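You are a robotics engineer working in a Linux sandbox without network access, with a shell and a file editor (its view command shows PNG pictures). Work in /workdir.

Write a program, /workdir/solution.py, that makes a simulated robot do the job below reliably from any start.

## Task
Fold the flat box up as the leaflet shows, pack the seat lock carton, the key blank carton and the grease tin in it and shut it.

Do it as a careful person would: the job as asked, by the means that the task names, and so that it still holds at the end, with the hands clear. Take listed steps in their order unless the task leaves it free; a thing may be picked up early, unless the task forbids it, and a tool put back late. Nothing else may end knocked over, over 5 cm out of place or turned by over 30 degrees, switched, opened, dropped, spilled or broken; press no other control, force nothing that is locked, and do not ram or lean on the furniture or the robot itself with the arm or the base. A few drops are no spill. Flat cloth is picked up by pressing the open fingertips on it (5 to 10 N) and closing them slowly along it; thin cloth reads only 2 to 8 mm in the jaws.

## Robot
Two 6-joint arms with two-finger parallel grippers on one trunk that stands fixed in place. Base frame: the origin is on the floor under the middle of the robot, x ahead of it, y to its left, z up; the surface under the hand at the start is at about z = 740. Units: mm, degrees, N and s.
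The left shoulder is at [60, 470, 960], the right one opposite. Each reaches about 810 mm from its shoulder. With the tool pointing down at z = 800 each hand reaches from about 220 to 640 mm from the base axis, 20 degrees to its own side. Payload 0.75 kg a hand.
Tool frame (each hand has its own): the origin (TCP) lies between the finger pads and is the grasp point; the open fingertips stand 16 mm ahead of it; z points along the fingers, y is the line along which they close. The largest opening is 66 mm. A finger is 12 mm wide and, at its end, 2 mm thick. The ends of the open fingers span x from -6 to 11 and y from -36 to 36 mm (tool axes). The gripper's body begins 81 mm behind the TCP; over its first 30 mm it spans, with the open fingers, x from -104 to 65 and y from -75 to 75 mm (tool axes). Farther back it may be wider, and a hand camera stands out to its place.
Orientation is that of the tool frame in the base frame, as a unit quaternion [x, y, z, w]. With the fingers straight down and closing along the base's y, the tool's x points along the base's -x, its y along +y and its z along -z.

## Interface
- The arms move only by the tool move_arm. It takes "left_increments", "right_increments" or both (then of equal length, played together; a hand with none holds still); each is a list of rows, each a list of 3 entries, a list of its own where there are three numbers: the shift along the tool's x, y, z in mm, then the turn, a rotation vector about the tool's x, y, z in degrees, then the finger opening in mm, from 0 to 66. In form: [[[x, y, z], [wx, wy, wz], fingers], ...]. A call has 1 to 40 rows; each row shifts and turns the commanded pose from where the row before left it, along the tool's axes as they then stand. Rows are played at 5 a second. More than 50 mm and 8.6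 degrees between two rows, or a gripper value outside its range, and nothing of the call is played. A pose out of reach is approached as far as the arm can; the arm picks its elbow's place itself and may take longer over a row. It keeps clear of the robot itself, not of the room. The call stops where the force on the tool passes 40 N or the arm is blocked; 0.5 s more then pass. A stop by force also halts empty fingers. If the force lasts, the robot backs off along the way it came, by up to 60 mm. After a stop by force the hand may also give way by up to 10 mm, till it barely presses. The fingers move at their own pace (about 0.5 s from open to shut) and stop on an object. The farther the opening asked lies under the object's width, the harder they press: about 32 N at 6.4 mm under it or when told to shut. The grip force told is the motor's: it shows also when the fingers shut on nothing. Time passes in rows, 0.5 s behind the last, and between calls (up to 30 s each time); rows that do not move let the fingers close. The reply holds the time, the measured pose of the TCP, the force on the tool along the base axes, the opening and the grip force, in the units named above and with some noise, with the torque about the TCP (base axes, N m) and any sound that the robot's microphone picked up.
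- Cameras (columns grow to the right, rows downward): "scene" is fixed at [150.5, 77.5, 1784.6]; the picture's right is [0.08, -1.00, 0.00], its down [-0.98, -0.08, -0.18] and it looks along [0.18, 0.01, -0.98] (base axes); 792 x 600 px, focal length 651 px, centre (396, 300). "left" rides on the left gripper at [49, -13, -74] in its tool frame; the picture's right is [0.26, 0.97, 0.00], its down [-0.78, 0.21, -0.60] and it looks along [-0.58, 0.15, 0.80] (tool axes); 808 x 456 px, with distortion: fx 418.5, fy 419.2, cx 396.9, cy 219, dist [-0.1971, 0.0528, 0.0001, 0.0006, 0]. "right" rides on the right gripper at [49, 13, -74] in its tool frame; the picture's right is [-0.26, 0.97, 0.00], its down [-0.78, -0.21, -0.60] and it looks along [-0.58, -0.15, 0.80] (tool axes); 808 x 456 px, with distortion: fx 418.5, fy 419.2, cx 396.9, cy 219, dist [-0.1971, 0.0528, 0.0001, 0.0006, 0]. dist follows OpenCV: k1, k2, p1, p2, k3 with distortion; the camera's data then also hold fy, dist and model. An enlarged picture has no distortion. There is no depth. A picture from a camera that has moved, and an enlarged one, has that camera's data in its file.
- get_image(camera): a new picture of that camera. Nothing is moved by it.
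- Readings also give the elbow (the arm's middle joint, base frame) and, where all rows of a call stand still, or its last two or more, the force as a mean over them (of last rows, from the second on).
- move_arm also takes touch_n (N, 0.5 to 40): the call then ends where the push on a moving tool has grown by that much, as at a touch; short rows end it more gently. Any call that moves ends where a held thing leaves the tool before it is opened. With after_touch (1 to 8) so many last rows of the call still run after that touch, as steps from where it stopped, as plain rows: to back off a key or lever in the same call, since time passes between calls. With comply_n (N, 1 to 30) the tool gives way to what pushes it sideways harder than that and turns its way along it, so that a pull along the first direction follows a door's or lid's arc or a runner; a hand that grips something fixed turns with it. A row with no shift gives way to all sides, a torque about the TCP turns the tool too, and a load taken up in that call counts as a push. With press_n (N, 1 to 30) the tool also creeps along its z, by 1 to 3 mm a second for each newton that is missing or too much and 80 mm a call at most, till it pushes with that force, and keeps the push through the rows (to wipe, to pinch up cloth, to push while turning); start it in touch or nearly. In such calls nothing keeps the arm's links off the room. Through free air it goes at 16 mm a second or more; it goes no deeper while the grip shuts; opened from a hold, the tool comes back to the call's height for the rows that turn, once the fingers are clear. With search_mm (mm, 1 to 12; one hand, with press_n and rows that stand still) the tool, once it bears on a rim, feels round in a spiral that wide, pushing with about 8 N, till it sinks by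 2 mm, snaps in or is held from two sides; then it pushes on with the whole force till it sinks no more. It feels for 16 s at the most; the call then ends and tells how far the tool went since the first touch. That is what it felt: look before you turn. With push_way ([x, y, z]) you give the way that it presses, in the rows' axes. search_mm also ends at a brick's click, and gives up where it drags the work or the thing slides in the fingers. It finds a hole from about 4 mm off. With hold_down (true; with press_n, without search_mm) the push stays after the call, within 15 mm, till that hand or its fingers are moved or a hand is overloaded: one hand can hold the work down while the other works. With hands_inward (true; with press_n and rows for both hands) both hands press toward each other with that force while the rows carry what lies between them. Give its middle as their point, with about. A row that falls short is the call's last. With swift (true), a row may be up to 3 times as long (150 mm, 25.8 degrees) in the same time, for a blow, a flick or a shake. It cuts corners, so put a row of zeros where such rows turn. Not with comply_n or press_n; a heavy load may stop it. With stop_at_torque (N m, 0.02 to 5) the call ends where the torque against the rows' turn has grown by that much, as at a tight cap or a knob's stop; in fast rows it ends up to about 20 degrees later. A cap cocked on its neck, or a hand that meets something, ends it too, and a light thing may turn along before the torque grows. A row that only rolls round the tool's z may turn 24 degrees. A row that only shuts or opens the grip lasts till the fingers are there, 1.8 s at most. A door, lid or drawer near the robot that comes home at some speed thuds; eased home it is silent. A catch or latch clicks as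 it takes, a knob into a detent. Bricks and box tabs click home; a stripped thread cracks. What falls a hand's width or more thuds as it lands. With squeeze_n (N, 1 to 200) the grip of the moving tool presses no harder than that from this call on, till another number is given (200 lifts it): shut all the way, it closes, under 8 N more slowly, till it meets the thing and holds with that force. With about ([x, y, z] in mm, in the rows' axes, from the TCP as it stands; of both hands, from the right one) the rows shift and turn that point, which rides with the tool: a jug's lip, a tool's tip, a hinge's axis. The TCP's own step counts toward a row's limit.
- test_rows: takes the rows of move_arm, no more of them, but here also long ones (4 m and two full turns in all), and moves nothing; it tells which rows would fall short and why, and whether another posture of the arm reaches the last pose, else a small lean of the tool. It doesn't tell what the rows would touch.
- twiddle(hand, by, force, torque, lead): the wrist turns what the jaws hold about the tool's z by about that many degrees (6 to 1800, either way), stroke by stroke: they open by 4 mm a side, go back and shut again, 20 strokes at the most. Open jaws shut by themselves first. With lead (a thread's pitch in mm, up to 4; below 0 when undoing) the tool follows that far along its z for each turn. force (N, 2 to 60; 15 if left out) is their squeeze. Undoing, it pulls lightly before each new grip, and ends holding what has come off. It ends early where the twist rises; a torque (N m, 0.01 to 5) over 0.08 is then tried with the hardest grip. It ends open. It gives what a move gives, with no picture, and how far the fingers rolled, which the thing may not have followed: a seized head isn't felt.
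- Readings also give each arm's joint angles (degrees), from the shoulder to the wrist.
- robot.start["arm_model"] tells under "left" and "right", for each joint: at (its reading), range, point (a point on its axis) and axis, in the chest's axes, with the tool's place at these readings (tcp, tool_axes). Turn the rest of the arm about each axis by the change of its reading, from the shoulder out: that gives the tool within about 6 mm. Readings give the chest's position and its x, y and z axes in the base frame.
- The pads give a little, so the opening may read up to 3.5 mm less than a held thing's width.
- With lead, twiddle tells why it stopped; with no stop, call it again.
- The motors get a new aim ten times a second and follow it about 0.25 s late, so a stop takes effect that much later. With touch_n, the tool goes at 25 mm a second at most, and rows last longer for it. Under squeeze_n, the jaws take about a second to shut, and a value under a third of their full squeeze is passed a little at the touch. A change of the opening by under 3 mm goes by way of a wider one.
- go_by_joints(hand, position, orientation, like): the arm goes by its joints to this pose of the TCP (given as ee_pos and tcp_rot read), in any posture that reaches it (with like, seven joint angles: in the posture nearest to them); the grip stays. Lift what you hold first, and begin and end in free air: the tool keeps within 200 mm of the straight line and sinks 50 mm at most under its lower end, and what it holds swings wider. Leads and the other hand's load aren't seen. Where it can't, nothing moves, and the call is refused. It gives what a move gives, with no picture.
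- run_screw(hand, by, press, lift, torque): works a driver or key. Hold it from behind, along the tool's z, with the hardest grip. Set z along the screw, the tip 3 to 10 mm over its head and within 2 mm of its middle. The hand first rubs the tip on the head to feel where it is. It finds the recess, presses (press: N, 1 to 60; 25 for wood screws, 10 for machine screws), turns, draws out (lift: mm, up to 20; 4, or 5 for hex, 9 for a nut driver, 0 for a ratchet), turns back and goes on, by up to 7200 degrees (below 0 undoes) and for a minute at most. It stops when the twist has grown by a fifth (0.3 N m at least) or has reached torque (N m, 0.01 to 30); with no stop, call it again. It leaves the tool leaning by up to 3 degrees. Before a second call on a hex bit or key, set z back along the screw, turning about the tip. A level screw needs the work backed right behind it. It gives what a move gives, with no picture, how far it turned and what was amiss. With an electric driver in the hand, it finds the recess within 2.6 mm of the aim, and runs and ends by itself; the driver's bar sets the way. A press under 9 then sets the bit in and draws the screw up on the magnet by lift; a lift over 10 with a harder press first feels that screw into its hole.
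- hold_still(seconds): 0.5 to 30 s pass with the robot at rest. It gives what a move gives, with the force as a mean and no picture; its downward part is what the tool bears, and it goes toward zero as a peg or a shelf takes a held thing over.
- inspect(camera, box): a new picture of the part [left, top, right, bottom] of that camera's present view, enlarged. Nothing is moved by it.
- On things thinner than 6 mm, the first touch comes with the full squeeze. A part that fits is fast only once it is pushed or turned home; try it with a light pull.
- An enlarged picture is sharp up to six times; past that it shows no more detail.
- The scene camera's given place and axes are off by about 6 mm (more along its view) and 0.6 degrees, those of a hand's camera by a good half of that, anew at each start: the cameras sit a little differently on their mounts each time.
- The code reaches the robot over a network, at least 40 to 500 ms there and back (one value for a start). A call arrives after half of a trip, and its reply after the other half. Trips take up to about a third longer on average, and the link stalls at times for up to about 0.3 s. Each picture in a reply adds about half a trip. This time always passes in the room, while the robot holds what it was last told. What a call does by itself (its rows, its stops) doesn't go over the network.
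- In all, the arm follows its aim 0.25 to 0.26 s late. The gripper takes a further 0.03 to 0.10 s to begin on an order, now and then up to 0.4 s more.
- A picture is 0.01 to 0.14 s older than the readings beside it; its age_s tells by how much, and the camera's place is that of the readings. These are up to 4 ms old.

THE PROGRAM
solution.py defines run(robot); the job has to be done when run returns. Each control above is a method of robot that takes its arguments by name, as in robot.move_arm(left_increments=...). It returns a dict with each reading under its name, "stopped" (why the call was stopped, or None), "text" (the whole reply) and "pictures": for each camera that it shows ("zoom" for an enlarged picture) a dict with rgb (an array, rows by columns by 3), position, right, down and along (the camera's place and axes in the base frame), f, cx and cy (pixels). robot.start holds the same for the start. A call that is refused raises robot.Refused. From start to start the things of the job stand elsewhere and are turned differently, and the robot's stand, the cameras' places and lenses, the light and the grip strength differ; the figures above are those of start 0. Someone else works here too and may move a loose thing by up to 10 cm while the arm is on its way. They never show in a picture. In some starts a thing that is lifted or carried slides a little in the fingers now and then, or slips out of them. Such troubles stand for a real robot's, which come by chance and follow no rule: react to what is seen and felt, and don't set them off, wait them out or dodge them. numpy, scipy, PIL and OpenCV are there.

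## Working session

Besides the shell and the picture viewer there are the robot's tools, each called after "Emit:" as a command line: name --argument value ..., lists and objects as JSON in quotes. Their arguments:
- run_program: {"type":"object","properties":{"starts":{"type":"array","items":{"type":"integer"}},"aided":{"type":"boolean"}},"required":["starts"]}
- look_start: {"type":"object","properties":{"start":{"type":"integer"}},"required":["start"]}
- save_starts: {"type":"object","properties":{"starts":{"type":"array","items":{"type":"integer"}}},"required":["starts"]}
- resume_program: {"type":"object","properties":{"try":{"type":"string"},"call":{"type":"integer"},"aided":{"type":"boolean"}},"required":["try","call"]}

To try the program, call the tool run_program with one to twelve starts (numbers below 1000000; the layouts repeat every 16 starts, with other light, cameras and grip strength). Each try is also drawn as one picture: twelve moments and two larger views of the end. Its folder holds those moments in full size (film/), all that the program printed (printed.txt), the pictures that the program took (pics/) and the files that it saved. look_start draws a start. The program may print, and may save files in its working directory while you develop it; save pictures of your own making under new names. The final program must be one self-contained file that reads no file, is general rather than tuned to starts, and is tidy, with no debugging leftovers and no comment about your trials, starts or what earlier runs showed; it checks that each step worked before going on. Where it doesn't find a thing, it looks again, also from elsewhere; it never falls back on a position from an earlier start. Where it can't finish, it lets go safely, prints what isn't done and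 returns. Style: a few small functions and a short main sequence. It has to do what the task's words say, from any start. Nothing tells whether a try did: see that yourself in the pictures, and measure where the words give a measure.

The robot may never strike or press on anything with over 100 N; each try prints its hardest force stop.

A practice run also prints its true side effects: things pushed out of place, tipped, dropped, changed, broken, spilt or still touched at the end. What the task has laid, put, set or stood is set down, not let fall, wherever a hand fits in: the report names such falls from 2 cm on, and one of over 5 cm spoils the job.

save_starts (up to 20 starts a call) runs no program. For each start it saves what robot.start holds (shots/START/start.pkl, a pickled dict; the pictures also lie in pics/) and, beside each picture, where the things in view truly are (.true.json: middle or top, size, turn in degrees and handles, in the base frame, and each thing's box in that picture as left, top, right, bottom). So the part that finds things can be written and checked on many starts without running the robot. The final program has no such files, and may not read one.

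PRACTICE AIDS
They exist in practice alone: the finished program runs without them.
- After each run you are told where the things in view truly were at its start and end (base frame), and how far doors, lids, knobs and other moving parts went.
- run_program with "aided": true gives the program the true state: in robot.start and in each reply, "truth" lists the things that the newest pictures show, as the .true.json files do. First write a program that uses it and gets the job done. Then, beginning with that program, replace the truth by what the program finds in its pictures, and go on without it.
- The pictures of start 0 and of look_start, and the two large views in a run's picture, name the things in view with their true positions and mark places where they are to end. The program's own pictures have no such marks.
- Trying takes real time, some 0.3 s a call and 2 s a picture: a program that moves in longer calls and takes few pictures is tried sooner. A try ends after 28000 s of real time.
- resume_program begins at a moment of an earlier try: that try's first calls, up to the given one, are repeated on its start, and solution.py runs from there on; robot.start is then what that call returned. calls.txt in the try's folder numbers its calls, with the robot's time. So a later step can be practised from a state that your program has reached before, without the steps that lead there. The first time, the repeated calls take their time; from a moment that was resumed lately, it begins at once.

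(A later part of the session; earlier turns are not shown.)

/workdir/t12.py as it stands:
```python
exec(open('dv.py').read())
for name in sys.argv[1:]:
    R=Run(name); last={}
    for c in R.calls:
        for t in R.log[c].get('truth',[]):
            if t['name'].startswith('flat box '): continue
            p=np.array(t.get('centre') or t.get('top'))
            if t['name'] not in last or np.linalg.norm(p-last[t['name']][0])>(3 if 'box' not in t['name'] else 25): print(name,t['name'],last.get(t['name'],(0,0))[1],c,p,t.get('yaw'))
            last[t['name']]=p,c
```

Emit:
run_program --starts '[131,139,108,111,101,135,152,126]' --aided true

```text
start 131: the program ran to its end; ended at 1103 s after 583 calls; force stops 2, the hardest at 40 N; side effects: none; picture: runs/083_start131/film.png
truly, at the start (base frame, mm): flat box middle [321.0, -175.0, 741.0], turned 22.0 degrees; seat lock carton middle [345.0, -441.0, 751.0], turned -65.0 degrees; flat box inside top [321.0, -173.0, 743.0], turned 22.0 degrees; key blank carton middle [498.0, -306.0, 749.0], turned -10.0 degrees; grease tin middle [380.0, 153.0, 750.0], turned -76.0 degrees; flat box right lid wing middle [340.0, 31.0, 741.0], turned to 0.0 degrees (shut 90.0, open 0.0); flat box right back ear middle [384.0, -49.0, 741.0], turned to 0.0 degrees (shut 90.0, open 0.0); flat box lid middle [253.0, -8.0, 741.0], turned to -0.0 degrees (shut 90.0, open 0.0); flat box back wall middle [286.0, -89.0, 741.0], turned to -0.0 degrees (shut 90.0, open 0.0); flat box lid flap middle [222.0, 69.0, 741.0], turned to 0.0 degrees (shut 90.0, open 0.0); flat box right side middle [419.0, -135.0, 741.0], turned to -0.0 degrees (shut 90.0, open 0.0); flat box left lid wing middle [164.0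, -41.0, 741.0], turned to 0.0 degrees (shut 90.0, open 0.0); flat box left back ear middle [189.0, -129.0, 741.0], turned to 0.0 degrees (shut 90.0, open 0.0); flat box left front ear middle [260.0, -302.0, 741.0], turned to -0.0 degrees (shut 90.0, open 0.0); flat box inner wall middle [377.0, -310.0, 741.0], turned to 0.0 degrees (shut 90.0, open 0.0); flat box right front ear middle [454.0, -223.0, 741.0], turned to -0.0 degrees (shut 90.0, open 0.0)
truly, at the end (base frame, mm): flat box middle [386.0, -117.0, 741.0], turned 1.0 degrees; flat box inside top [386.0, -115.0, 743.0], turned 1.0 degrees; flat box wall top middle [387.0, -183.0, 789.0], turned to 82.9 degrees (shut 90.0, open 0.0)
truly, parts that move: flat box right lid wing turns from 90 (shut) to 0 (open) degrees: 0 at the start, 0 to 172 on the way, 91.9 at the end; flat box right back ear turns from 90 (shut) to 0 (open) degrees: 0 at the start, -0.6 to 172 on the way, 90.5 at the end; flat box lid turns from 90 (shut) to 0 (open) degrees: -0 at the start, -0.7 to 92.7 on the way, 92.7 at the end; flat box back wall turns from 90 (shut) to 0 (open) degrees: -0 at the start, -0.5 to 90.6 on the way, 87.4 at the end; flat box lid flap turns from 90 (shut) to 0 (open) degrees: 0 at the start, 0 to 118.5 on the way, 86.9 at the end; flat box right side turns from 90 (shut) to 0 (open) degrees: -0 at the start, -0 to 134.4 on the way, 89.5 at the end; flat box left lid wing turns from 90 (shut) to 0 (open) degrees: 0 at the start, 0 to 172 on the way, 91.3 at the end; flat box left back ear turns from 90 (shut) to 0 (open) degrees: 0 at the start, -7.3 to 172 on the way, 90.5 at the end
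142 Folding the near side: stopped in row 2 (right hand): the force on the tool passed its limit at 40 N (the readings are from after the stop); the commanded pose is now the measured one
386 Folding the near wing: stopped in row 6 (left hand): the force on the tool passed its limit at 40 N (the readings are from after the stop); the commanded pose is now the measured one
583 The box is folded, packed and shut.
BRIEF 583 cpu63 1102.6 key  grea slide slide FS=-1/69 SETBACK@142 NS=-1/73x2 FBE=87/88 NBE=88/87 FFE=71/74 NFE=73/74 top=52/54+1 front=47/48 clicks2:82+98 FBE=93/104 NBE=94/92 drag FW=-1/93 SETBACK@386 NW=91/92x2 flap=52/54 drag back=24/25 seat key  grea packedx4 drag lid=93/90 | (386,-117,1.2) err(3.0,-3.6,0.0) front89 top83/90 inner96/90 lid93/90 flap87/72 FFE90 FW92 NS90 NFE90 NBE90/82 NW91/89

start 139: the program ran to its end; ended at 1480 s after 701 calls; force stops 0; side effects: none; picture: runs/083_start139/film.png
truly, at the start (base frame, mm): flat box middle [363.0, -42.0, 741.0], turned -4.0 degrees; seat lock carton middle [333.0, -263.0, 751.0], turned 119.0 degrees; flat box inside top [363.0, -40.0, 743.0], turned -4.0 degrees; key blank carton middle [495.0, -399.0, 749.0], turned 104.0 degrees; grease tin middle [576.0, 225.0, 750.0], turned -76.0 degrees; flat box back wall middle [370.0, 50.0, 741.0], turned to -0.0 degrees (shut 90.0, open 0.0); flat box left back ear middle [265.0, 57.0, 741.0], turned to 0.0 degrees (shut 90.0, open 0.0); flat box lid middle [376.0, 138.0, 741.0], turned to -0.0 degrees (shut 90.0, open 0.0); flat box left lid wing middle [282.0, 147.0, 741.0], turned to 0.0 degrees (shut 90.0, open 0.0); flat box left side middle [258.0, -34.0, 741.0], turned to -0.0 degrees (shut 90.0, open 0.0); flat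 box right back ear middle [474.0, 42.0, 741.0], turned to 0.0 degrees (shut 90.0, open 0.0); flat box right lid wing middle [471.0, 134.0, 741.0], turned to 0.0 degrees (shut 90.0, open 0.0); flat box right side middle [468.0, -50.0, 741.0], turned to -0.0 degrees (shut 90.0, open 0.0); flat box lid flap middle [382.0, 220.0, 741.0], turned to 0.0 degrees (shut 90.0, open 0.0); flat box front wall middle [356.0, -135.0, 741.0], turned to -0.0 degrees (shut 90.0, open 0.0); flat box left front ear middle [252.0, -129.0, 741.0], turned to -0.0 degrees (shut 90.0, open 0.0)
truly, at the end (base frame, mm): flat box middle [385.0, -127.0, 741.0], turned 1.0 degrees; flat box wall top middle [386.0, -193.0, 788.0], turned to 94.7 degrees (shut 90.0, open 0.0)
truly, parts that move: flat box back wall turns from 90 (shut) to 0 (open) degrees: -0 at the start, -0.7 to 90.6 on the way, 87.5 at the end; flat box left back ear turns from 90 (shut) to 0 (open) degrees: 0 at the start, -6.6 to 172 on the way, 91.6 at the end; flat box lid turns from 90 (shut) to 0 (open) degrees: -0 at the start, -0.5 to 92.3 on the way, 92.2 at the end; flat box left lid wing turns from 90 (shut) to 0 (open) degrees: 0 at the start, 0 to 172 on the way, 90.9 at the end; flat box left side turns from 90 (shut) to 0 (open) degrees: -0 at the start, -0 to 138.6 on the way, 90 at the end; flat box right back ear turns from 90 (shut) to 0 (open) degrees: 0 at the start, -1.3 to 172 on the way, 91.7 at the end; flat box right lid wing turns from 90 (shut) to 0 (open) degrees: 0 at the start, 0 to 172 on the way, 91.6 at the end; flat box right side turns from 90 (shut) to 0 (open) degrees: -0 at the start, -0 to 135.2 on the way, 90 at the end
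701 The box is folded, packed and shut.
BRIEF 701 cpu65 1480.3 seat grea slide FS=70/69 NS=72/72 drag FBE=92/92x2 NBE=88/91 FFE=72/73 NFE=74/74 top=54/54+1 front=47/48 clicks2:81+98 FBE=96/98 NBE=93/92 drag FW=92/92 NW=91/92 flap=53/55 drag back=22/26 seat key  grea key  packedx5 drag lid=92/91 | (385,-127,0.7) err(2.5,2.9,0.3) front89 top95/90 inner84/90 lid92 flap87 FS90 FFE90 FW92 NS90 NBE92 NW91

start 108: the program ran to its end; ended at 985 s after 526 calls; force stops 0; side effects: none; picture: runs/083_start108/film.png
truly, at the start (base frame, mm): flat box middle [467.0, -64.0, 741.0], turned 9.0 degrees; seat lock carton middle [446.0, -380.0, 751.0], turned -7.0 degrees; flat box inside top [467.0, -62.0, 743.0], turned 9.0 degrees; key blank carton middle [333.0, -281.0, 749.0], turned 53.0 degrees; grease tin middle [630.0, 241.0, 750.0], turned 174.0 degrees; flat box inner wall middle [490.0, -208.0, 741.0], turned to 0.0 degrees (shut 90.0, open 0.0); flat box left back ear middle [349.0, 11.0, 741.0], turned to 0.0 degrees (shut 90.0, open 0.0); flat box left lid wing middle [346.0, 103.0, 741.0], turned to 0.0 degrees (shut 90.0, open 0.0); flat box wall top middle [486.0, -182.0, 741.0], turned to -0.0 degrees (shut 90.0, open 0.0); flat box left front ear middle [378.0, -174.0, 741.0], turned to -0.0 degrees (shut 90.0, open 0.0); flat box left side middle [364.0, -80.0, 741.0], turned to -0.0 degrees (shut 90.0, open 0.0); flat box front wall middle [482.0, -155.0, 741.0], turned to -0.0 degrees (shut 90.0, open 0.0); flat box back wall middle [453.0, 28.0, 741.0], turned to -0.0 degrees (shut 90.0, open 0.0); flat box lid middle [439.0, 115.0, 741.0], turned to -0.0 degrees (shut 90.0, open 0.0); flat box right front ear middle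 [586.0, -141.0, 741.0], turned to -0.0 degrees (shut 90.0, open 0.0); flat box lid flap middle [427.0, 196.0, 741.0], turned to 0.0 degrees (shut 90.0, open 0.0)
truly, at the end (base frame, mm): flat box middle [389.0, -121.0, 741.0], turned 1.0 degrees; flat box inside top [389.0, -119.0, 743.0], turned 1.0 degrees; flat box wall top middle [390.0, -187.0, 789.0], turned to 82.9 degrees (shut 90.0, open 0.0)
truly, parts that move: flat box inner wall turns from 90 (shut) to 0 (open) degrees: 0 at the start, -0.1 to 109.4 on the way, 96.1 at the end; flat box left back ear turns from 90 (shut) to 0 (open) degrees: 0 at the start, -8.1 to 172 on the way, 90.5 at the end; flat box left lid wing turns from 90 (shut) to 0 (open) degrees: 0 at the start, 0 to 172 on the way, 91.4 at the end; flat box wall top turns from 90 (shut) to 0 (open) degrees: -0 at the start, -0 to 108.9 on the way, 82.9 at the end; flat box left front ear turns from 90 (shut) to 0 (open) degrees: -0 at the start, -8.1 to 141.8 on the way, 89.6 at the end; flat box left side turns from 90 (shut) to 0 (open) degrees: -0 at the start, -0 to 139.5 on the way, 89.6 at the end; flat box front wall turns from 90 (shut) to 0 (open) degrees: -0 at the start, -0 to 96.9 on the way, 89.4 at the end; flat box back wall turns from 90 (shut) to 0 (open) degrees: -0 at the start, -0.5 to 90.6 on the way, 89.5 at the end
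526 The box is folded, packed and shut.
BRIEF 526 cpu60 985.0 key  slide FS=-1/70 NS=-1/73 FBE=88/89 NBE=90/87 FFE=-1/73 NFE=74/77 top=54/55+1 front=47/48 drag clicks2:83+96 FBE=93/97 NBE=94/94 drag FW=-1/93 NW=92/91 flap=53/54 drag back=24/24 seat key  grea packedx4 drag lid=94/103 | (389,-121,0.9) err(0.6,-1.2,0.1) front89 top83/90 inner96/90 lid94/103 flap87/78 FFE90 FW92 NS90 NFE90 NBE90/85 NW91

start 111: the program ran to its end; ended at 1020 s after 529 calls; force stops 0; side effects: none; picture: runs/083_start111/film.png
truly, at the start (base frame, mm): flat box middle [404.0, 43.0, 741.0], turned 9.0 degrees; seat lock carton middle [365.0, -289.0, 751.0], turned -85.0 degrees; flat box inside top [404.0, 44.0, 743.0], turned 9.0 degrees; key blank carton middle [642.0, -293.0, 749.0], turned 166.0 degrees; grease tin middle [339.0, 400.0, 750.0], turned 98.0 degrees; flat box lid middle [377.0, 221.0, 741.0], turned to -0.0 degrees (shut 90.0, open 0.0); flat box back wall middle [391.0, 135.0, 741.0], turned to -0.0 degrees (shut 90.0, open 0.0); flat box inner wall middle [426.0, -102.0, 741.0], turned to 0.0 degrees (shut 90.0, open 0.0); flat box left lid wing middle [283.0, 210.0, 741.0], turned to 0.0 degrees (shut 90.0, open 0.0); flat box left back ear middle [287.0, 118.0, 741.0], turned to 0.0 degrees (shut 90.0, open 0.0); flat box right lid wing middle [470.0, 238.0, 741.0], turned to 0.0 degrees (shut 90.0, open 0.0); flat box wall top middle [422.0, -76.0, 741.0], turned to -0.0 degrees (shut 90.0, open 0.0); flat box lid flap middle [365.0, 303.0, 741.0], turned to 0.0 degrees (shut 90.0, open 0.0); flat box right back ear middle [494.0, 150.0, 741.0], turned to 0.0 degrees (shut 90.0, open 0.0); flat box front wall middle [418.0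, -49.0, 741.0], turned to -0.0 degrees (shut 90.0, open 0.0); flat box left front ear middle [315.0, -67.0, 741.0], turned to -0.0 degrees (shut 90.0, open 0.0)
truly, at the end (base frame, mm): flat box middle [384.0, -120.0, 741.0], turned 1.0 degrees; flat box inside top [384.0, -118.0, 743.0], turned 1.0 degrees; flat box wall top middle [385.0, -186.0, 789.0], turned to 85.9 degrees (shut 90.0, open 0.0)
truly, parts that move: flat box lid turns from 90 (shut) to 0 (open) degrees: -0 at the start, -0.7 to 93 on the way, 93 at the end; flat box back wall turns from 90 (shut) to 0 (open) degrees: -0 at the start, -0.5 to 90.5 on the way, 87.3 at the end; flat box inner wall turns from 90 (shut) to 0 (open) degrees: 0 at the start, -0.3 to 110.5 on the way, 93.2 at the end; flat box left lid wing turns from 90 (shut) to 0 (open) degrees: 0 at the start, -0.1 to 172 on the way, 91.1 at the end; flat box left back ear turns from 90 (shut) to 0 (open) degrees: 0 at the start, -10.4 to 172 on the way, 89.4 at the end; flat box right lid wing turns from 90 (shut) to 0 (open) degrees: 0 at the start, 0 to 172 on the way, 91 at the end; flat box wall top turns from 90 (shut) to 0 (open) degrees: -0 at the start, -0 to 108.7 on the way, 85.9 at the end; flat box lid flap turns from 90 (shut) to 0 (open) degrees: 0 at the start, 0 to 117.1 on the way, 86.6 at the end
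529 The box is folded, packed and shut.
BRIEF 529 cpu59 1020.2 seat slide FS=-1/70 NS=-1/73 FBE=90/90 NBE=88/86 FFE=-1/73 NFE=75/77 top=54/55+1 front=47/47 clicks2:82+97 drag FBE=94/95 NBE=94/93 drag FW=-1/93 NW=92/91 flap=49/50 drag back=23/24 seat key  grea packedx4 drag lid=93/96 | (384,-120,0.9) err(6.1,-0.0,0.4) front89 top86/90 inner93/90 lid93/96 flap87/66 FFE90 FW91 NS89 NFE90 NBE89/93 NW91/102

start 101: the program ran to its end; ended at 1497 s after 699 calls; force stops 0; side effects: none; picture: runs/083_start101/film.png
truly, at the start (base frame, mm): flat box middle [475.0, 20.0, 741.0], turned -14.0 degrees; seat lock carton middle [443.0, -217.0, 751.0], turned -175.0 degrees; flat box inside top [475.0, 22.0, 743.0], turned -14.0 degrees; key blank carton middle [463.0, -324.0, 749.0], turned -7.0 degrees; grease tin middle [669.0, 399.0, 750.0], turned 157.0 degrees; flat box left back ear middle [395.0, 135.0, 741.0], turned to 0.0 degrees (shut 90.0, open 0.0); flat box left side middle [373.0, 46.0, 741.0], turned to -0.0 degrees (shut 90.0, open 0.0); flat box left lid wing middle [428.0, 221.0, 741.0], turned to 0.0 degrees (shut 90.0, open 0.0); flat box back wall middle [497.0, 110.0, 741.0], turned to -0.0 degrees (shut 90.0, open 0.0); flat box left front ear middle [350.0, -46.0, 741.0], turned to -0.0 degrees (shut 90.0, open 0.0); flat box lid middle [519.0, 195.0, 741.0], turned to -0.0 degrees (shut 90.0, open 0.0); flat box inner wall middle [439.0, -121.0, 741.0], turned to 0.0 degrees (shut 90.0, open 0.0); flat box wall top middle [445.0, -96.0, 741.0], turned to -0.0 degrees (shut 90.0, open 0.0); flat box front wall middle [452.0, -70.0, 741.0], turned to -0.0 degrees (shut 90.0, open 0.0); flat box lid flap middle [539.0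, 275.0, 741.0], turned to 0.0 degrees (shut 90.0, open 0.0); flat box right back ear middle [599.0, 84.0, 741.0], turned to 0.0 degrees (shut 90.0, open 0.0)
truly, at the end (base frame, mm): flat box middle [388.0, -121.0, 741.0], turned 2.0 degrees; flat box wall top middle [389.0, -187.0, 789.0], turned to 89.9 degrees (shut 90.0, open 0.0)
truly, parts that move: flat box left back ear turns from 90 (shut) to 0 (open) degrees: 0 at the start, -5.1 to 172 on the way, 89.5 at the end; flat box left side turns from 90 (shut) to 0 (open) degrees: -0 at the start, -0.4 to 137.8 on the way, 89.5 at the end; flat box left lid wing turns from 90 (shut) to 0 (open) degrees: 0 at the start, -1.3 to 172 on the way, 90.2 at the end; flat box back wall turns from 90 (shut) to 0 (open) degrees: -0 at the start, -0.6 to 90.6 on the way, 89.6 at the end; flat box left front ear turns from 90 (shut) to 0 (open) degrees: -0 at the start, -5.2 to 142.8 on the way, 89.6 at the end; flat box lid turns from 90 (shut) to 0 (open) degrees: -0 at the start, -1 to 93 on the way, 93 at the end; flat box inner wall turns from 90 (shut) to 0 (open) degrees: 0 at the start, 0 to 100.5 on the way, 89.3 at the end; flat box wall top turns from 90 (shut) to 0 (open) degrees: -0 at the start, -0 to 110.6 on the way, 89.9 at the end
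699 The box is folded, packed and shut.
BRIEF 699 cpu64 1496.8 seat key  slide FS=68/69 drag NS=71/71 FBE=86/90 NBE=87/90 FFE=73/73 NFE=74/80 top=55/55+1 front=47/45 clicks2:81+98 FBE=93/93 NBE=92/90 seat drag FW=-1/92 NW=91/101 drag flap=-1/50 drag back=24/25 seat key  grea packedx4 drag lid=93/92 | (387,-121,1.8) err(0.4,1.1,-0.2) front89 top90 inner89 lid93 flap87/66 FFE90 FW91 NS90 NFE90 NBE90 NW90/104

start 135: the program ran to its end; ended at 1279 s after 659 calls; force stops 0; side effects: none; picture: runs/083_start135/film.png
truly, at the start (base frame, mm): flat box middle [390.0, -153.0, 741.0], turned -3.0 degrees; seat lock carton middle [603.0, -414.0, 751.0], turned -55.0 degrees; key blank carton middle [385.0, -519.0, 749.0], turned 137.0 degrees; grease tin middle [312.0, 196.0, 750.0], turned -135.0 degrees; flat box left lid wing middle [303.0, 34.0, 741.0], turned to 0.0 degrees (shut 90.0, open 0.0); flat box left back ear middle [289.0, -57.0, 741.0], turned to 0.0 degrees (shut 90.0, open 0.0); flat box lid middle [398.0, 27.0, 741.0], turned to 0.0 degrees (shut 90.0, open 0.0); flat box back wall middle [394.0, -61.0, 741.0], turned to -0.0 degrees (shut 90.0, open 0.0); flat box left side middle [285.0, -149.0, 741.0], turned to -0.0 degrees (shut 90.0, open 0.0); flat box lid flap middle [401.0, 109.0, 741.0], turned to 0.0 degrees (shut 90.0, open 0.0); flat box right lid wing middle [492.0, 25.0, 741.0], turned to 0.0 degrees (shut 90.0, open 0.0); flat box inner wall middle [383.0, -299.0, 741.0], turned to 0.0 degrees (shut 90.0, open 0.0); flat box right back ear middle [499.0, -66.0, 741.0], turned to 0.0 degrees (shut 90.0, open 0.0); flat box wall top middle [385.0, -273.0, 741.0], turned to -0.0 degrees (shut 90.0, open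 0.0); flat box left front ear middle [281.0, -244.0, 741.0], turned to -0.0 degrees (shut 90.0, open 0.0); flat box front wall middle [386.0, -246.0, 741.0], turned to -0.0 degrees (shut 90.0, open 0.0)
truly, at the end (base frame, mm): flat box middle [383.0, -119.0, 741.0], turned 1.0 degrees; flat box wall top middle [384.0, -185.0, 789.0], turned to 81.4 degrees (shut 90.0, open 0.0)
truly, parts that move: flat box left lid wing turns from 90 (shut) to 0 (open) degrees: 0 at the start, 0 to 172 on the way, 90.5 at the end; flat box left back ear turns from 90 (shut) to 0 (open) degrees: 0 at the start, -5.6 to 172 on the way, 90.8 at the end; flat box lid turns from 90 (shut) to 0 (open) degrees: 0 at the start, -0.5 to 92.3 on the way, 92.3 at the end; flat box back wall turns from 90 (shut) to 0 (open) degrees: -0 at the start, -0.6 to 90.6 on the way, 87.4 at the end; flat box left side turns from 90 (shut) to 0 (open) degrees: -0 at the start, -0 to 138 on the way, 89.6 at the end; flat box lid flap turns from 90 (shut) to 0 (open) degrees: 0 at the start, 0 to 121.7 on the way, 87.3 at the end; flat box right lid wing turns from 90 (shut) to 0 (open) degrees: 0 at the start, 0 to 172 on the way, 90.8 at the end; flat box inner wall turns from 90 (shut) to 0 (open) degrees: 0 at the start, 0 to 110.1 on the way, 97.6 at the end
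557 Packing: missed the key blank carton
659 The box is folded, packed and shut.
BRIEF 659 cpu64 1279.2 grea slide slide FS=67/68 slip NS=71/71 FBE=87/87 NBE=89/93 FFE=70/71 NFE=73/73 top=52/50+1 front=47/48 clicks2:81+98 drag FBE=93/92 NBE=93/91 drag FW=-1/92 NW=91/92 flap=50/48 drag back=24/24 seat SETBACK@557 key  grea packedx5 drag lid=92/91 | (383,-119,0.9) err(5.5,-0.2,-0.1) front90 top81/90 inner98/90 lid92 flap87/90 FFE90 FW91 NS90 NFE90 NBE91 NW90

start 152: the program ran to its end; ended at 1006 s after 591 calls; force stops 0; side effects: none; picture: runs/083_start152/film.png
truly, at the start (base frame, mm): flat box middle [412.0, -1.0, 741.0], turned 19.0 degrees; seat lock carton middle [446.0, -297.0, 751.0], turned -119.0 degrees; flat box inside top [411.0, 0.0, 743.0], turned 19.0 degrees; key blank carton middle [338.0, -325.0, 749.0], turned 176.0 degrees; grease tin middle [439.0, 394.0, 750.0], turned -37.0 degrees; flat box lid middle [352.0, 169.0, 741.0], turned to 0.0 degrees (shut 90.0, open 0.0); flat box left lid wing middle [261.0, 140.0, 741.0], turned to 0.0 degrees (shut 90.0, open 0.0); flat box back wall middle [381.0, 86.0, 741.0], turned to -0.0 degrees (shut 90.0, open 0.0); flat box inner wall middle [460.0, -139.0, 741.0], turned to 0.0 degrees (shut 90.0, open 0.0); flat box left back ear middle [282.0, 51.0, 741.0], turned to 0.0 degrees (shut 90.0, open 0.0); flat box lid flap middle [324.0, 247.0, 741.0], turned to 0.0 degrees (shut 90.0, open 0.0); flat box wall top middle [451.0, -114.0, 741.0], turned to -0.0 degrees (shut 90.0, open 0.0); flat box left front ear middle [344.0, -126.0, 741.0], turned to -0.0 degrees (shut 90.0, open 0.0); flat box right lid wing middle [440.0, 203.0, 741.0], turned to 0.0 degrees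 (shut 90.0, open 0.0); flat box front wall middle [442.0, -89.0, 741.0], turned to -0.0 degrees (shut 90.0, open 0.0); flat box right back ear middle [480.0, 120.0, 741.0], turned to 0.0 degrees (shut 90.0, open 0.0)
truly, at the end (base frame, mm): flat box middle [392.0, -126.0, 741.0], turned 1.0 degrees; flat box wall top middle [393.0, -192.0, 789.0], turned to 82.9 degrees (shut 90.0, open 0.0)
truly, parts that move: flat box lid turns from 90 (shut) to 0 (open) degrees: 0 at the start, -0.8 to 92.1 on the way, 92.1 at the end; flat box left lid wing turns from 90 (shut) to 0 (open) degrees: 0 at the start, 0 to 172 on the way, 90.7 at the end; flat box back wall turns from 90 (shut) to 0 (open) degrees: -0 at the start, -0.6 to 90.6 on the way, 87.3 at the end; flat box inner wall turns from 90 (shut) to 0 (open) degrees: 0 at the start, -0.9 to 110.4 on the way, 96.2 at the end; flat box left back ear turns from 90 (shut) to 0 (open) degrees: 0 at the start, -8.2 to 172 on the way, 89.6 at the end; flat box lid flap turns from 90 (shut) to 0 (open) degrees: 0 at the start, 0 to 117.4 on the way, 87.4 at the end; flat box wall top turns from 90 (shut) to 0 (open) degrees: -0 at the start, -0 to 107.9 on the way, 82.9 at the end; flat box left front ear turns from 90 (shut) to 0 (open) degrees: -0 at the start, -8.2 to 143.7 on the way, 89.6 at the end
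591 The box is folded, packed and shut.
BRIEF 591 cpu65 1005.9 seat key  slide slide slide FS=-1/70 NS=-1/72 FBE=87/88 NBE=88/85 FFE=-1/70 NFE=73/74 top=53/54+1 front=46/47 drag clicks2:81+98 FBE=93/95 NBE=92/92 drag FW=91/92 NW=91/90 flap=50/50 drag back=24/24 seat key  grea packedx4 drag lid=92/97 | (392,-126,1.3) err(-1.8,4.7,0.4) top83/90 back87 lid92/97 FBE90/96 NBE90

start 126: the program ran to its end; ended at 954 s after 560 calls; force stops 0; side effects: none; picture: runs/083_start126/film.png
truly, at the start (base frame, mm): flat box middle [391.0, 48.0, 741.0], turned 150.0 degrees; seat lock carton middle [327.0, -332.0, 751.0], turned -78.0 degrees; flat box inside top [390.0, 47.0, 743.0], turned 150.0 degrees; key blank carton middle [519.0, -115.0, 749.0], turned -72.0 degrees; grease tin middle [518.0, 287.0, 750.0], turned -100.0 degrees; flat box left lid wing middle [380.0, -158.0, 741.0], turned to 0.0 degrees (shut 90.0, open 0.0); flat box right side middle [300.0, 101.0, 741.0], turned to 0.0 degrees (shut 90.0, open 0.0); flat box right front ear middle [348.0, 183.0, 741.0], turned to -0.0 degrees (shut 90.0, open 0.0); flat box left back ear middle [434.0, -84.0, 741.0], turned to 0.0 degrees (shut 90.0, open 0.0); flat box front wall middle [437.0, 128.0, 741.0], turned to -0.0 degrees (shut 90.0, open 0.0); flat box right back ear middle [253.0, 22.0, 741.0], turned to 0.0 degrees (shut 90.0, open 0.0); flat box wall top middle [451.0, 151.0, 741.0], turned to -0.0 degrees (shut 90.0, open 0.0); flat box lid flap middle [257.0, -179.0, 741.0], turned to 0.0 degrees (shut 90.0, open 0.0); flat box lid middle [299.0, -107.0, 741.0], turned to -0.0 degrees (shut 90.0, open 0.0); flat box inner wall middle [464.0, 174.0, 741.0], turned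 to 0.0 degrees (shut 90.0, open 0.0); flat box back wall middle [344.0, -32.0, 741.0], turned to -0.0 degrees (shut 90.0, open 0.0)
truly, at the end (base frame, mm): flat box middle [384.0, 126.0, 741.0], turned -180.0 degrees; flat box inside top [384.0, 124.0, 743.0], turned -180.0 degrees; flat box wall top middle [383.0, 192.0, 788.0], turned to 91.4 degrees (shut 90.0, open 0.0)
truly, parts that move: flat box left lid wing turns from 90 (shut) to 0 (open) degrees: 0 at the start, 0 to 172 on the way, 90.7 at the end; flat box right side turns from 90 (shut) to 0 (open) degrees: 0 at the start, 0 to 138.2 on the way, 89.5 at the end; flat box right front ear turns from 90 (shut) to 0 (open) degrees: -0 at the start, -6.2 to 145 on the way, 89.6 at the end; flat box left back ear turns from 90 (shut) to 0 (open) degrees: 0 at the start, -1.4 to 172 on the way, 89.7 at the end; flat box front wall turns from 90 (shut) to 0 (open) degrees: -0 at the start, -0 to 93.5 on the way, 89.4 at the end; flat box right back ear turns from 90 (shut) to 0 (open) degrees: 0 at the start, -6.2 to 172 on the way, 89.8 at the end; flat box wall top turns from 90 (shut) to 0 (open) degrees: -0 at the start, -0 to 111.4 on the way, 91.4 at the end; flat box lid flap turns from 90 (shut) to 0 (open) degrees: 0 at the start, 0 to 135 on the way, 87.6 at the end
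75 Putting the key blank carton aside: missed the key blank carton
560 The box is folded, packed and shut.
BRIEF 560 cpu62 953.9 seat SETBACK@75 key  slide FS=-1/70 drag NS=-1/71 FBE=87/89 NBE=89/90 FFE=-1/71 NFE=74/74 top=55/55+1 front=44/41 clicks2:82+97 FBE=92/93 NBE=94/95 drag FW=-1/91 NW=90/91 flap=50/49 drag back=24/24 seat key  grea packedx4 drag lid=92/89 | (384,126,0.5) err(4.1,-0.5,-0.3) front89 top91 inner88 lid92 flap88/92 FFE90 FW91 NS90 NFE90 NBE90/95 NW90/110
```

```bash
cd /workdir; grep -B4 -A3 "PRINT.*stopped" runs/083_start131/log.txt | cut -c1-170; echo; grep -A16 "pack goods" runs/083_start139/log.txt | cut -c1-130; python3 t12.py 083_start139 | tail -8; python3 t12.py 083_start135 | tail -8;  python3 t12.py 083_start126 | head -6; for s in 139 101 126 111; do grep -o "== .*\|top[0-9]*/\?[0-9]* inner[0-9]*" runs/083_start$s/log.txt | sed -n '/lock\|raise_front/,$p' | uniq | tr '\n' ';' | cut -c1-700; echo; done
```

```text
== 133 raise_side near side
  bring 133
  look 138 hold (386,13,0.9) err(3.2,-4.6,-0.1) FS69
  NOTE 142 stopped in row 2 (right hand): the force on the tool passed its limit at 40 N (the readings are from after the stop); the commanded pose is now the measured on
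PRINT 142 Folding the near side: stopped in row 2 (right hand): the force on the tool passed its limit at 40 N (the readings are from after the stop); the commanded pose 
  look 152  (387,9,0.0) err(3.4,-4.9,-0.1) 
  bring 152
  look 157 hold (387,9,-0.0) err(3.5,-4.8,-0.0) FS68
--
== 378 crease_wing near wing
  bring 378
  look 383 hold (390,-113,1.6) err(3.2,-3.8,-0.0) inner96/90 FS89 FFE90 FBE97/100 FW92 NS89 NBE94
  NOTE 386 stopped in row 6 (left hand): the force on the tool passed its limit at 40 N (the readings are from after the stop); the commanded pose is now the measured one
PRINT 386 Folding the near wing: stopped in row 6 (left hand): the force on the tool passed its limit at 40 N (the readings are from after the stop); the commanded pose i
  look 396  (389,-114,1.5) err(2.9,-3.9,0.1) front89 top83/90 inner96/90 FS89 FBE93/99 NS89 NFE90 NBE94
  bring 396
  look 401 hold (389,-114,1.6) err(3.0,-4.2,0.0) inner96/90 FS89 FFE90 FBE96/99 FW92 NS89 NBE94

== 550 pack goods
  bring 550
  look 562  (389,-2,-0.0) err(2.1,2.9,0.5) front89 top95/90 inner84/90 back22/26 FS90 FBE96 NS91 NBE93
  transfer 562 seat lock carton [ 539.7 -270.7  740. ] -1 -> [array([390.6,  37.9, 742.8])]
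  bring 573
  look 588  (389,-4,1.0) err(2.3,3.1,0.2) front89 top95/90 inner84/90 back22/25 FS90 FBE92/97 NS92 NBE92
  transfer 588 key blank carton [ 498.5 -395.7  739.7] 103 -> [array([425.5, -18.8, 742.8])]
  bring 599
  look 614  (389,-7,0.8) err(2.2,2.9,0.4) front89 top95/90 inner84/90 back21/24 FS90 FBE92/97 NS92 NBE92
  transfer 614 grease tin [516.2 304.3 740.2] 112 -> [array([358.7, -21.8, 742.8])]
  bring 625
  look 634  (382,-7,1.6) err(2.0,2.8,0.3) front89 top95/90 inner84/90 back21/24 FS90 FBE92/97 NS91 NBE92
  transfer 634 key blank carton [431.9 -24.2 740.8] 174 -> [array([418.8, -22.1, 742.8])]
  bring 645
  look 654  (383,-10,1.5) err(2.2,2.8,0.2) front89 top95/90 inner84/90 back21/23 FS90 FBE92/97 NS91 NFE90 NBE92
== 654 shut_lid lid
  bring 654
083_start139 key blank carton 637 648 [414. -28. 752.] -179.0
083_start139 flat box 663 671 [ 387. -124.  741.] 1.0
083_start139 seat lock carton 663 671 [387. -84. 754.] -179.0
083_start139 key blank carton 663 671 [ 417. -142.  752.] -180.0
083_start139 grease tin 663 671 [ 357. -139.  753.] -78.0
083_start139 seat lock carton 678 698 [385. -87. 754.] -179.0
083_start139 key blank carton 678 698 [ 416. -146.  752.] -180.0
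083_start139 grease tin 678 698 [ 355. -142.  753.] -78.0
083_start135 grease tin 595 606 [348. -26. 753.] -136.0
083_start135 flat box 621 629 [ 385. -116.  741.] 1.0
083_start135 seat lock carton 621 629 [385. -76. 754.] 2.0
083_start135 key blank carton 621 629 [ 425. -136.  752.] 178.0
083_start135 grease tin 621 629 [ 350. -131.  753.] -134.0
083_start135 seat lock carton 636 656 [383. -80. 754.] 1.0
083_start135 key blank carton 636 656 [ 423. -140.  752.] 178.0
083_start135 grease tin 636 656 [ 348. -134.  753.] -135.0
083_start126 flat box 0 4 [391.  48. 741.] 150.0
083_start126 seat lock carton 0 4 [ 327. -332.  751.] -78.0
083_start126 key blank carton 0 4 [ 519. -115.  749.] -72.0
083_start126 grease tin 0 4 [518. 287. 750.] -100.0
083_start126 seat lock carton 57 67 [ 534. -307.  751.] 0.0
083_start126 box leaflet 0 71 [719.  -7. 873.] -89.0
== 324 raise_front front;top81/90 inner98;== 379 turn_ear far back ear;top95/90 inner84;== 399 turn_ear near back ear;top95/90 inner84;== 419 crease_wing far wing;top95/90 inner84;== 462 crease_wing near wing;top95/90 inner84;== 483 curl_flap flap;top95/90 inner84;== 505 raise_back back;top95/90 inner84;== 550 pack goods;top95/90 inner84;== 654 shut_lid lid;top95/90 inner84;

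== 295 raise_front front;top81 inner98;== 347 turn_ear far back ear;top87/90 inner92;top90 inner90;== 367 turn_ear near back ear;top90 inner90;top90 inner89;== 387 crease_wing far wing;top90 inner89;== 452 crease_wing near wing;top90 inner89;== 477 curl_flap flap;top90 inner89;== 523 raise_back back;top90 inner89;== 568 pack goods;top90 inner89;== 646 shut_lid lid;top90 inner89;

== 255 raise_front front;top82/92 inner97;== 304 turn_ear far back ear;top88 inner92;top91 inner88;== 320 turn_ear near back ear;top91 inner88;top92 inner88;== 336 crease_wing far wing;top92 inner88;top91 inner88;== 373 crease_wing near wing;top91 inner88;== 394 curl_flap flap;top91 inner88;== 416 raise_back back;top91 inner88;== 451 pack goods;top91 inner88;== 515 shut_lid lid;top91 inner88;

== 209 raise_front front;top82/94 inner97;== 257 turn_ear far back ear;top82/90 inner97;top84/90 inner95;top85/90 inner94;== 289 turn_ear near back ear;top85/90 inner94;top86/90 inner93;== 305 crease_wing far wing;top86/90 inner93;== 342 crease_wing near wing;top86/90 inner93;== 363 curl_flap flap;top86/90 inner93;== 385 raise_back back;top86/90 inner93;== 420 pack goods;top86/90 inner93;== 484 shut_lid lid;top86/90 inner93;
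```

```bash
cd /workdir; sed -n '1,/^def raise_back/p' src/d_skills.py
```

```text
# ------------------------------------------------------------------------------------------------ folding

class Leaf(NamedTuple):
    """A panel that lies on the table, and the hand that lifts it with the inside of its outer finger."""
    end: int
    hinge: np.ndarray
    out: np.ndarray
    length: float
    axes: np.ndarray
    tilts: tuple  # of the finger toward the hinge, with the panel flat and upright
    opening: float = 60
    press: float = 14  # against the edge, for enough friction to lift it

    def point(self, angle, radius):
        return self.hinge + radius * raised(self.out, angle) - CARD / 2 * raised(self.out, angle + 90)

    def finger(self, point, force=ZERO, angle=0):
        axes = turn(np.interp(angle, (40, 90), self.tilts) * np.cross(Z, self.out)) @ self.axes
        return tip(point, axes, np.interp(angle, (40, 90), (self.opening, 25)), np.sign(axes[:, 1] @ self.out), force)

    def edge(self, angle, below=0, press=0, lift=0):
        """The fingertip some way below the panel's edge, pressing toward the hinge and lifting."""
        point = self.point(angle, self.length) - below * Z if angle < 90 else self.point(angle, self.length - below)
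        force = lift * raised(self.out, angle + 90) - press * raised(self.out, angle)
        return self.finger(np.maximum(point, (-np.inf, -np.inf, 0)), force, angle)

    def meeting(self, press):
        """Down onto the table beside the edge, and along the table against it."""
        rows = (6, 0, 0), (6, 4, 0), (3, 4, 2), (0, 4, 4), (0, 3, .6 * press), (0, 3, press)
        return [self.finger(self.point(0, self.length + gap), -down * Z - inward * self.out)
                for gap, down, inward in rows]


def bite(job, leaf, top):
    """Lifts a flat panel by friction on its edge, far enough that it stays a little off the table."""
    start, lift = leaf.point(0, leaf.length + 6), np.clip(215 / leaf.length, 4.5, 5.5)
    for press in (leaf.press, leaf.press + 1.5):
        job.reach(leaf.end, leaf.finger(start + 5 * Z))
        job.work(leaf.end, leaf.meeting(press))
        job.work(leaf.end, [leaf.edge(top * k, 0, press, lift * min(1, 1.8 * k)) for k in (.1, .25, .4, .6, .8, 1)])
        held = job.reading[job.arm(leaf.end).name + "_grip_force"] > 1
        job.work(leaf.end, [leaf.edge(top, 0, press / 2, lift / 2), leaf.edge(top), leaf.edge(top).moved(12 * leaf.out),
                            leaf.finger(start + 10 * Z), leaf.finger(start + 4 * Z)])
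        if held:
            return
    raise Setback("the finger slips off the card's edge")


def overbend(job, leaf, name, limit):
    """Bends a panel up and over to an angle, and lets it spring back."""
    def pushing(angle, share=1):
        known = (8, 16, 25, 45, 55, 70, 90, 100)
        return leaf.edge(angle, np.interp(angle, known, (4, 5, 5, 5, 6, 8, 11, 11)),
                         share * np.interp(angle, known, (8, 8, 7, 5, 3, 1, 0, 0)),
                         share * np.interp(angle, known, (1, 3, 4, 4, 4, 3, 3, 4)))

    begin = job.box[name] - 5
    if begin < 15:
        bite(job, leaf, 40)
        job.work(leaf.end, leaf.meeting(8))
    else:
        job.reach(leaf.end, pushing(begin, 0).moved(8 * leaf.out))
    job.work(leaf.end, [pushing(angle) for angle in (8, 16, 25, 35, 45, 55, 70, 90) if angle > min(begin, 89)])
    job.work(leaf.end, [pushing(angle) for angle in np.linspace(90, limit, 2 + (limit - 90) // 10)]
             + [pushing(limit, 1.3)])
    job.work(leaf.end, [pushing(angle, 0) for angle in np.linspace(limit, 0.58 * limit - 25, 7)])
    job.shift(leaf.end, 60 * Z)


def hold_down(job, end, x, y, lean=33, force=15):
    job.hold(end, tip((x, y, CARD), across(-end * lean)), force)
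    job.confirm()


def side_leaf(sign, x, y, length, lean):
    """A panel that is hinged along y. The hand leans more on the far side, for reach."""
    return Leaf(LID, np.array([x * sign, y, CARD / 2]), sign * X, length, along(LID, lean + 6 * sign), (5.5, 5.5))


def raise_side(job, name):
    sign = SIDES[name.split()[0]]
    hold_down(job, FRONT, -45 * sign, 5 + 12 * sign, 36)
    overbend(job, side_leaf(sign, 81.5, 15 + 10 * sign, 47, 30), name, 142)


def crease_wing(job, name):
    sign = SIDES[name.split()[0]]
    hold_down(job, FRONT, -35 * sign, 192, 38)
    overbend(job, side_leaf(sign, 76.9, 194, 39.1, 29), name, 176)


def curl(job, end, handle, height, hinge, length, holding, limit):
    """Curls up the strip at one end of the blank. Its crease is too stiff for a bite, so the other hand raises the
    blank by a handle to let a finger in underneath, and then holds it down again just behind the crease."""
    out, axes = end * Y, across(-47 * end)

    def low(beyond):
        return tip((hinge + length + beyond) * out + 5 * Z, axes, 45, end)

    def under(angle, beyond, moment=0):
        inward = raised(out, angle + 90)
        point = hinge * out + 3 * Z + (length + beyond) * raised(out, angle) - CARD / 2 * inward
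        return tip(point, axes, np.interp(angle, (30, 100), (45, 22)), end, moment / (length + beyond) * inward)

    job.reach(end, low(18))
    job.reach(-end, handle)
    job.grip(job.arm(-end), 0, squeeze=12)
    job.move(-end, handle._replace(width=0).moved(height * Z), 9)
    job.work(end, [low(beyond) for beyond in (8, 0, -8, -15)])
    job.move(-end, handle._replace(width=0), 9)
    job.grip(job.arm(-end), 40)
    job.shift(-end, 45 * Z)
    job.hold(-end, tip((hinge - 24) * out + CARD * Z, across(holding * end)), 15)
    job.work(end, [under(*row) for row in ((8, -14, 110), (15, -13, 150), (22, -12, 195), (32, -11, 200),
                                           (44, -10, 165))])
    job.work(end, [under(angle, -10, 125) for angle in np.linspace(58, limit, 6)])
    job.work(end, [under(angle, -9) for angle in np.linspace(limit - 11, 0.58 * limit - 21, 5)]
             + [under(0.58 * limit - 23, beyond) for beyond in (3, 16)])


def curl_front(job, name):
    """Curls the wall top and the inner wall up into a hook."""
    curl(job, FRONT, round_side(-1, LID, 30, 10), 36, 116, 51, 45, 119)


def curl_flap(job, name):
    """Creases the flap only so far that its spring will hold the shut lid down."""
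    curl(job, LID, tip((-77, 186, 24), along(FRONT, 30), 50), 30, 244, 38.6, 40, 103)


def turn_ear(job, name):
    """Sweeps an ear inward with the shut fingers. They push low down, so that the ear's side does not give way."""
    out, end = SIDES[name.split()[0]] * X, FRONT if "front" in name else LID
    lean, limit = (22, 174) if job.locked else (25, 166 if end == LID else 140)

    def sweep(angle, force, gap=0):
        side = 90 if job.locked else np.interp(angle, (-20, 0, 40, 90, 140, 166), (70, 72, 82, 76, 69, 63))
        radius = 19 if job.locked else np.interp(angle, (60, 140), (19, 13))
        shy = np.interp(angle, (0, 50), (9, 0)) * ("near" in name)  # of the robot's own platform
        axes, (cos, sin), inward = turn(shy * Y) @ along(end, lean), cos_sin(angle), raised(out, side + 90)
        onward, outside = cos * end * Y + sin * inward, sin * end * Y - cos * inward
        fingers = np.array([(x, y * (1.5 + .456 * back), -back) for back in (0, 48 - radius)
                            for x in (-5 - .4 * back, 5 + .18 * back) for y in (1, -1)]) @ axes.T
        point = (81.5 * out + 65.7 * end * Y + CARD / 2 * Z + radius * raised(out, side)
                 + np.interp(angle, (0, 90, 170), (36, 41, 45)) * onward)
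        point = point + (CARD / 2 + gap - (fingers @ outside).min()) * outside
        return tip(point, axes, force=-force * outside, toward=ZERO)

    if job.locked:
        hold_wall_top(job, 33)
    else:
        hold_down(job, -end, 0, -38 * end, 35)
    begin = job.box[name] - 10
    job.reach(end, sweep(begin - 6, 0, 2))
    job.work(end, [sweep(angle, 1.4) for angle in np.linspace(begin, limit, 2 + int(limit - begin) // 13)]
             + [sweep(limit, 3 if job.locked else 1.4)])
    job.work(end, [sweep(angle, 0, 1) for angle in np.linspace(limit, 0.6 * limit - 27, 6)])
    job.shift(end, 60 * Z)


def hold_wall_top(job, lean, y=-65, force=12):
    job.hold(FRONT, tip((0, y, 50), along(FRONT, lean), 60), force)
    job.confirm()


def on_panel(end, angles, radius, outside=CARD / 2):
    """A point on the outside of a panel in the row at one end of the base, and that panel's inward normal."""
    lengths = (47, 127.8 if end == LID else 6.9)[:len(angles) - 1] + (radius,)
    slopes = np.cumsum(angles)
    inward = raised(end * Y, slopes[-1] + 90)
    reach = sum(length * raised(end * Y, slope) for length, slope in zip(lengths, slopes))
    return np.array([0, 69.15 * end, CARD / 2]) + reach - outside * inward, inward


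def raise_front(job, name):
    """Slips a finger under the hook and swings the front wall up, the other finger passing over it."""
    def outer(y, z, lean=35, forward=0, upward=0, width=66):
        return tip((0, y, z), across(lean), width, -1, (0, forward, upward))

    def under(angle, radius, *rest):
        return outer(*on_panel(FRONT, [angle], radius)[0][1:], *rest)

    hold_down(job, LID, 0, 35)
    beside = min(-135, on_panel(FRONT, [job.box[panel] for panel in ("front", "top", "inner")], 47)[0][1] - 18)
    job.reach(FRONT, outer(beside, 12))
    job.work(FRONT, [outer(max(y, beside), z) for y, z in ((-150, 9), (-140, 6), (-130, 4.5))]
             + [outer(-122, 4, 35, 1)])
    job.work(FRONT, [under(*row) for row in ((4.5, 50, 35, 4, 1.5), (7, 47, 35, 4, 2.5), (12, 45, 35, 3.5, 3),
                                             (20, 42, 35, 3, 3), (30, 39, 35, 2.5, 3))])
    job.work(FRONT, [under(angle, 37, lean, 3 * cos_sin(angle)[1] + 1, 3 * cos_sin(angle)[0] - 1)
                     for angle, lean in ((42, 32), (54, 29), (66, 26), (78, 24), (90, 24), (102, 24))])
    job.work(FRONT, [under(angle, radius, 22) for angle, radius in ((95, 46), (82, 50), (68, 54), (56, 58))]
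             + [outer(*row) for row in ((-110, 60, 22), (-116, 78, 22), (-120, 100, 18), (-124, 125, 18))])


def hold_sides_upright(job):
    """Lays a finger on each back ear and presses them down and together, which pulls both sides upright."""
    pointing = along(LID, 68)[:, 2]

    def on_ears(near, far, over_near, over_far, press_near, press_far, y=70):
        near, far = min(near, 165 - job.box["near side"]), min(far, 165 - job.box["far side"])  # or a finger runs off
        ears = [81.5 * sign * X + y * Y + 57 * raised(sign * X, angle + 39.7) + (CARD / 2 + over) * Z
                for sign, angle, over in ((-1, near, over_near), (1, far, over_far))]
        span = ears[1] - ears[0]
        closing = unit(span - pointing * (span @ pointing))
        axes = np.stack([np.cross(closing, pointing), closing, pointing], 1)
        return Way(np.mean(ears, 0) - axes @ (17.3, 0, -37), axes, min(66, np.linalg.norm(span) - 50),
                   -(press_near + press_far) * Z, np.average(ears, 0, (press_near + 1e-3, press_far + 1e-3)))

    job.reach(LID, on_ears(66, 86, 10, 28, 0, 0))
    for rows in (((66, 86, 5, 24, 0, 0), (66, 86, 1, 21, 1, 0), (66, 86, 0, 20, 3, 0)),
                 ((71, 81, 0, 18, 3, 0), (76, 76, 0, 15, 3, 0), (81, 71, 0, 13, 3, 0), (86, 65, 0, 11, 3, 0)),
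                 ((86, 65, 0, 6, 3, 0), (86, 65, 0, 2, 3, 0), (86, 65, 0, 0, 3, 1), (86, 65, 0, 0, 3, 3)),
                 [(86, far, 0, 0, 3, 3, 69) for far in (71, 76, 81, 86)],
                 [(angle, angle, 0, 0, 3, 3, 68) for angle in (90, 94, 97)]):
        job.work(LID, [on_ears(*row) for row in rows])
    job.keep_holding(LID)
    job.confirm({f"{side} {part}": 88 for side in SIDES for part in ("side", "front ear")})
    if min(job.box[side + " side"] for side in SIDES) < 79:
        raise Setback("a side has not come upright")


def astride(share, width, down=0):
    """The fingers astride the double wall. With the share they sink and tilt, which tightens their pinch."""
    return tip((0, -65.7, 32 - 26 * share), across(-15 * share), width, force=-down * share * Z)


def stroke_wall(job):
    """Strokes down the double wall till the tabs click, pressing them down as they pass their slots. Then lets go."""
    for _ in range(4):
        if job.clicks < 2:
            job.work(FRONT, [astride(share, 18) for share in (0.6, 0.3, 0)]
                     + [astride(share, 11, 13) for share in np.linspace(0, 1, 18)] + [astride(1, 11, 4)])
    arm = job.arm(FRONT)
    job.play({arm: [arm.way.moved(ZERO)._replace(width=32)] * 3})
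    job.move(FRONT, astride(0, 32))
    job.shift(FRONT, 50 * Z)


def lock_front(job, name):
    """Rolls the hook over the front ears and pinches the double wall till its tabs click into the base."""
    def pinch(point, lean):
        """The opening at which the outer finger just touches the top of the upright front wall."""
        corner = across(lean).T @ (np.array([0, -70.5, 48.5]) - point)
        return 0.096 * min(0, corner[2]) - corner[1]

    def roll(front, curl, radius, lean, gap, force):
        top = min(0.8 * curl, 90)
        point, inward = on_panel(FRONT, (front, top, curl - top), radius)
        wall, normal = on_panel(FRONT, [front], 0)
        width = max((point - wall) @ normal / cos_sin(front + lean - 90)[0], pinch(point, lean) if lean < 5 else 0)
        return tip(point, across(lean), min(width + gap, 52), 1, force * inward)

    def lift(front, lean, width):
        point, inward = on_panel(FRONT, [front], 40)
        return tip(point, across(lean), width, -1, (front - 30) / 20 * inward)

    def press(y, z, lean, gap, force):
        return tip((0, y, z), across(lean), pinch((0, y, z), lean) + gap, 1, -force * Z)

    if job.box["front"] < 35:
        raise_front(job, name)
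        job.release()
        job.look({"front": 47})
    hold_sides_upright(job)
    if job.box["top"] + job.box["inner"] < 90:
        job.reach(FRONT, tip((0, -130, 68), across(25), 52, 1))
        ways = [tip((0, -115, 69), across(25), 52, 1)] + [roll(*row) for row in (
            (42, 55, 31, 25, 30, 0), (49, 62, 31, 25, 20, 1), (56, 68, 31, 25, 15, 1.5), (63, 74, 32, 25, 10, 2),
            (70, 79, 32, 24, 6, 2.5), (76, 84, 33, 20, 4, 3), (82, 92, 33, 14, 3, 3))]
    else:  # a hook that has sprung open again is too low to push on, so the outer finger lifts the wall itself
        job.reach(FRONT, lift(47, 45, 62).moved(-35 * Y))
        ways = [lift(47, 45, 62).moved(-15 * Y)] + [lift(*row) for row in (
            (47, 45, 60), (55, 45, 56), (63, 40, 52), (71, 31, 48), (79, 19, 46), (86, 10, 44))]
    job.box = job.box.changed({"top": 50, "inner": 52})
    job.work(FRONT, ways + [roll(88, 100, 33, 8, 2, 3)])
    for ways in ([roll(90, 112, 33, 3, 0, 3), roll(90, 125, 33, -2, -1, 3)],
                 [press(-39, 26, -4, -1, 5), press(-43, 22, -6, -1, 7), press(-46, 18, -6, -1, 8)],
                 [press(-46, 12, -6, -1, 10), press(-46, 7, -6, -1, 12), press(-46, CARD, -6, -1, 12)],
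                 [press(-49, CARD, -6, -1, 6), press(-52, CARD, -6, -1, 4)],
                 [press(-55, CARD, -6, -2, 4), press(-58, CARD, -6, -3, 4)],
                 [press(-63, CARD, -6, -4, 4)] * 2, [press(-60, CARD, -6, 0, 4)] * 2):
        job.play({job.arm(FRONT): [job.box.world(way) for way in ways]})
    stroke_wall(job)


def seat_tabs(job, name):
    job.reach(FRONT, astride(0, 32))
    stroke_wall(job)


def raise_back(job, name):
```

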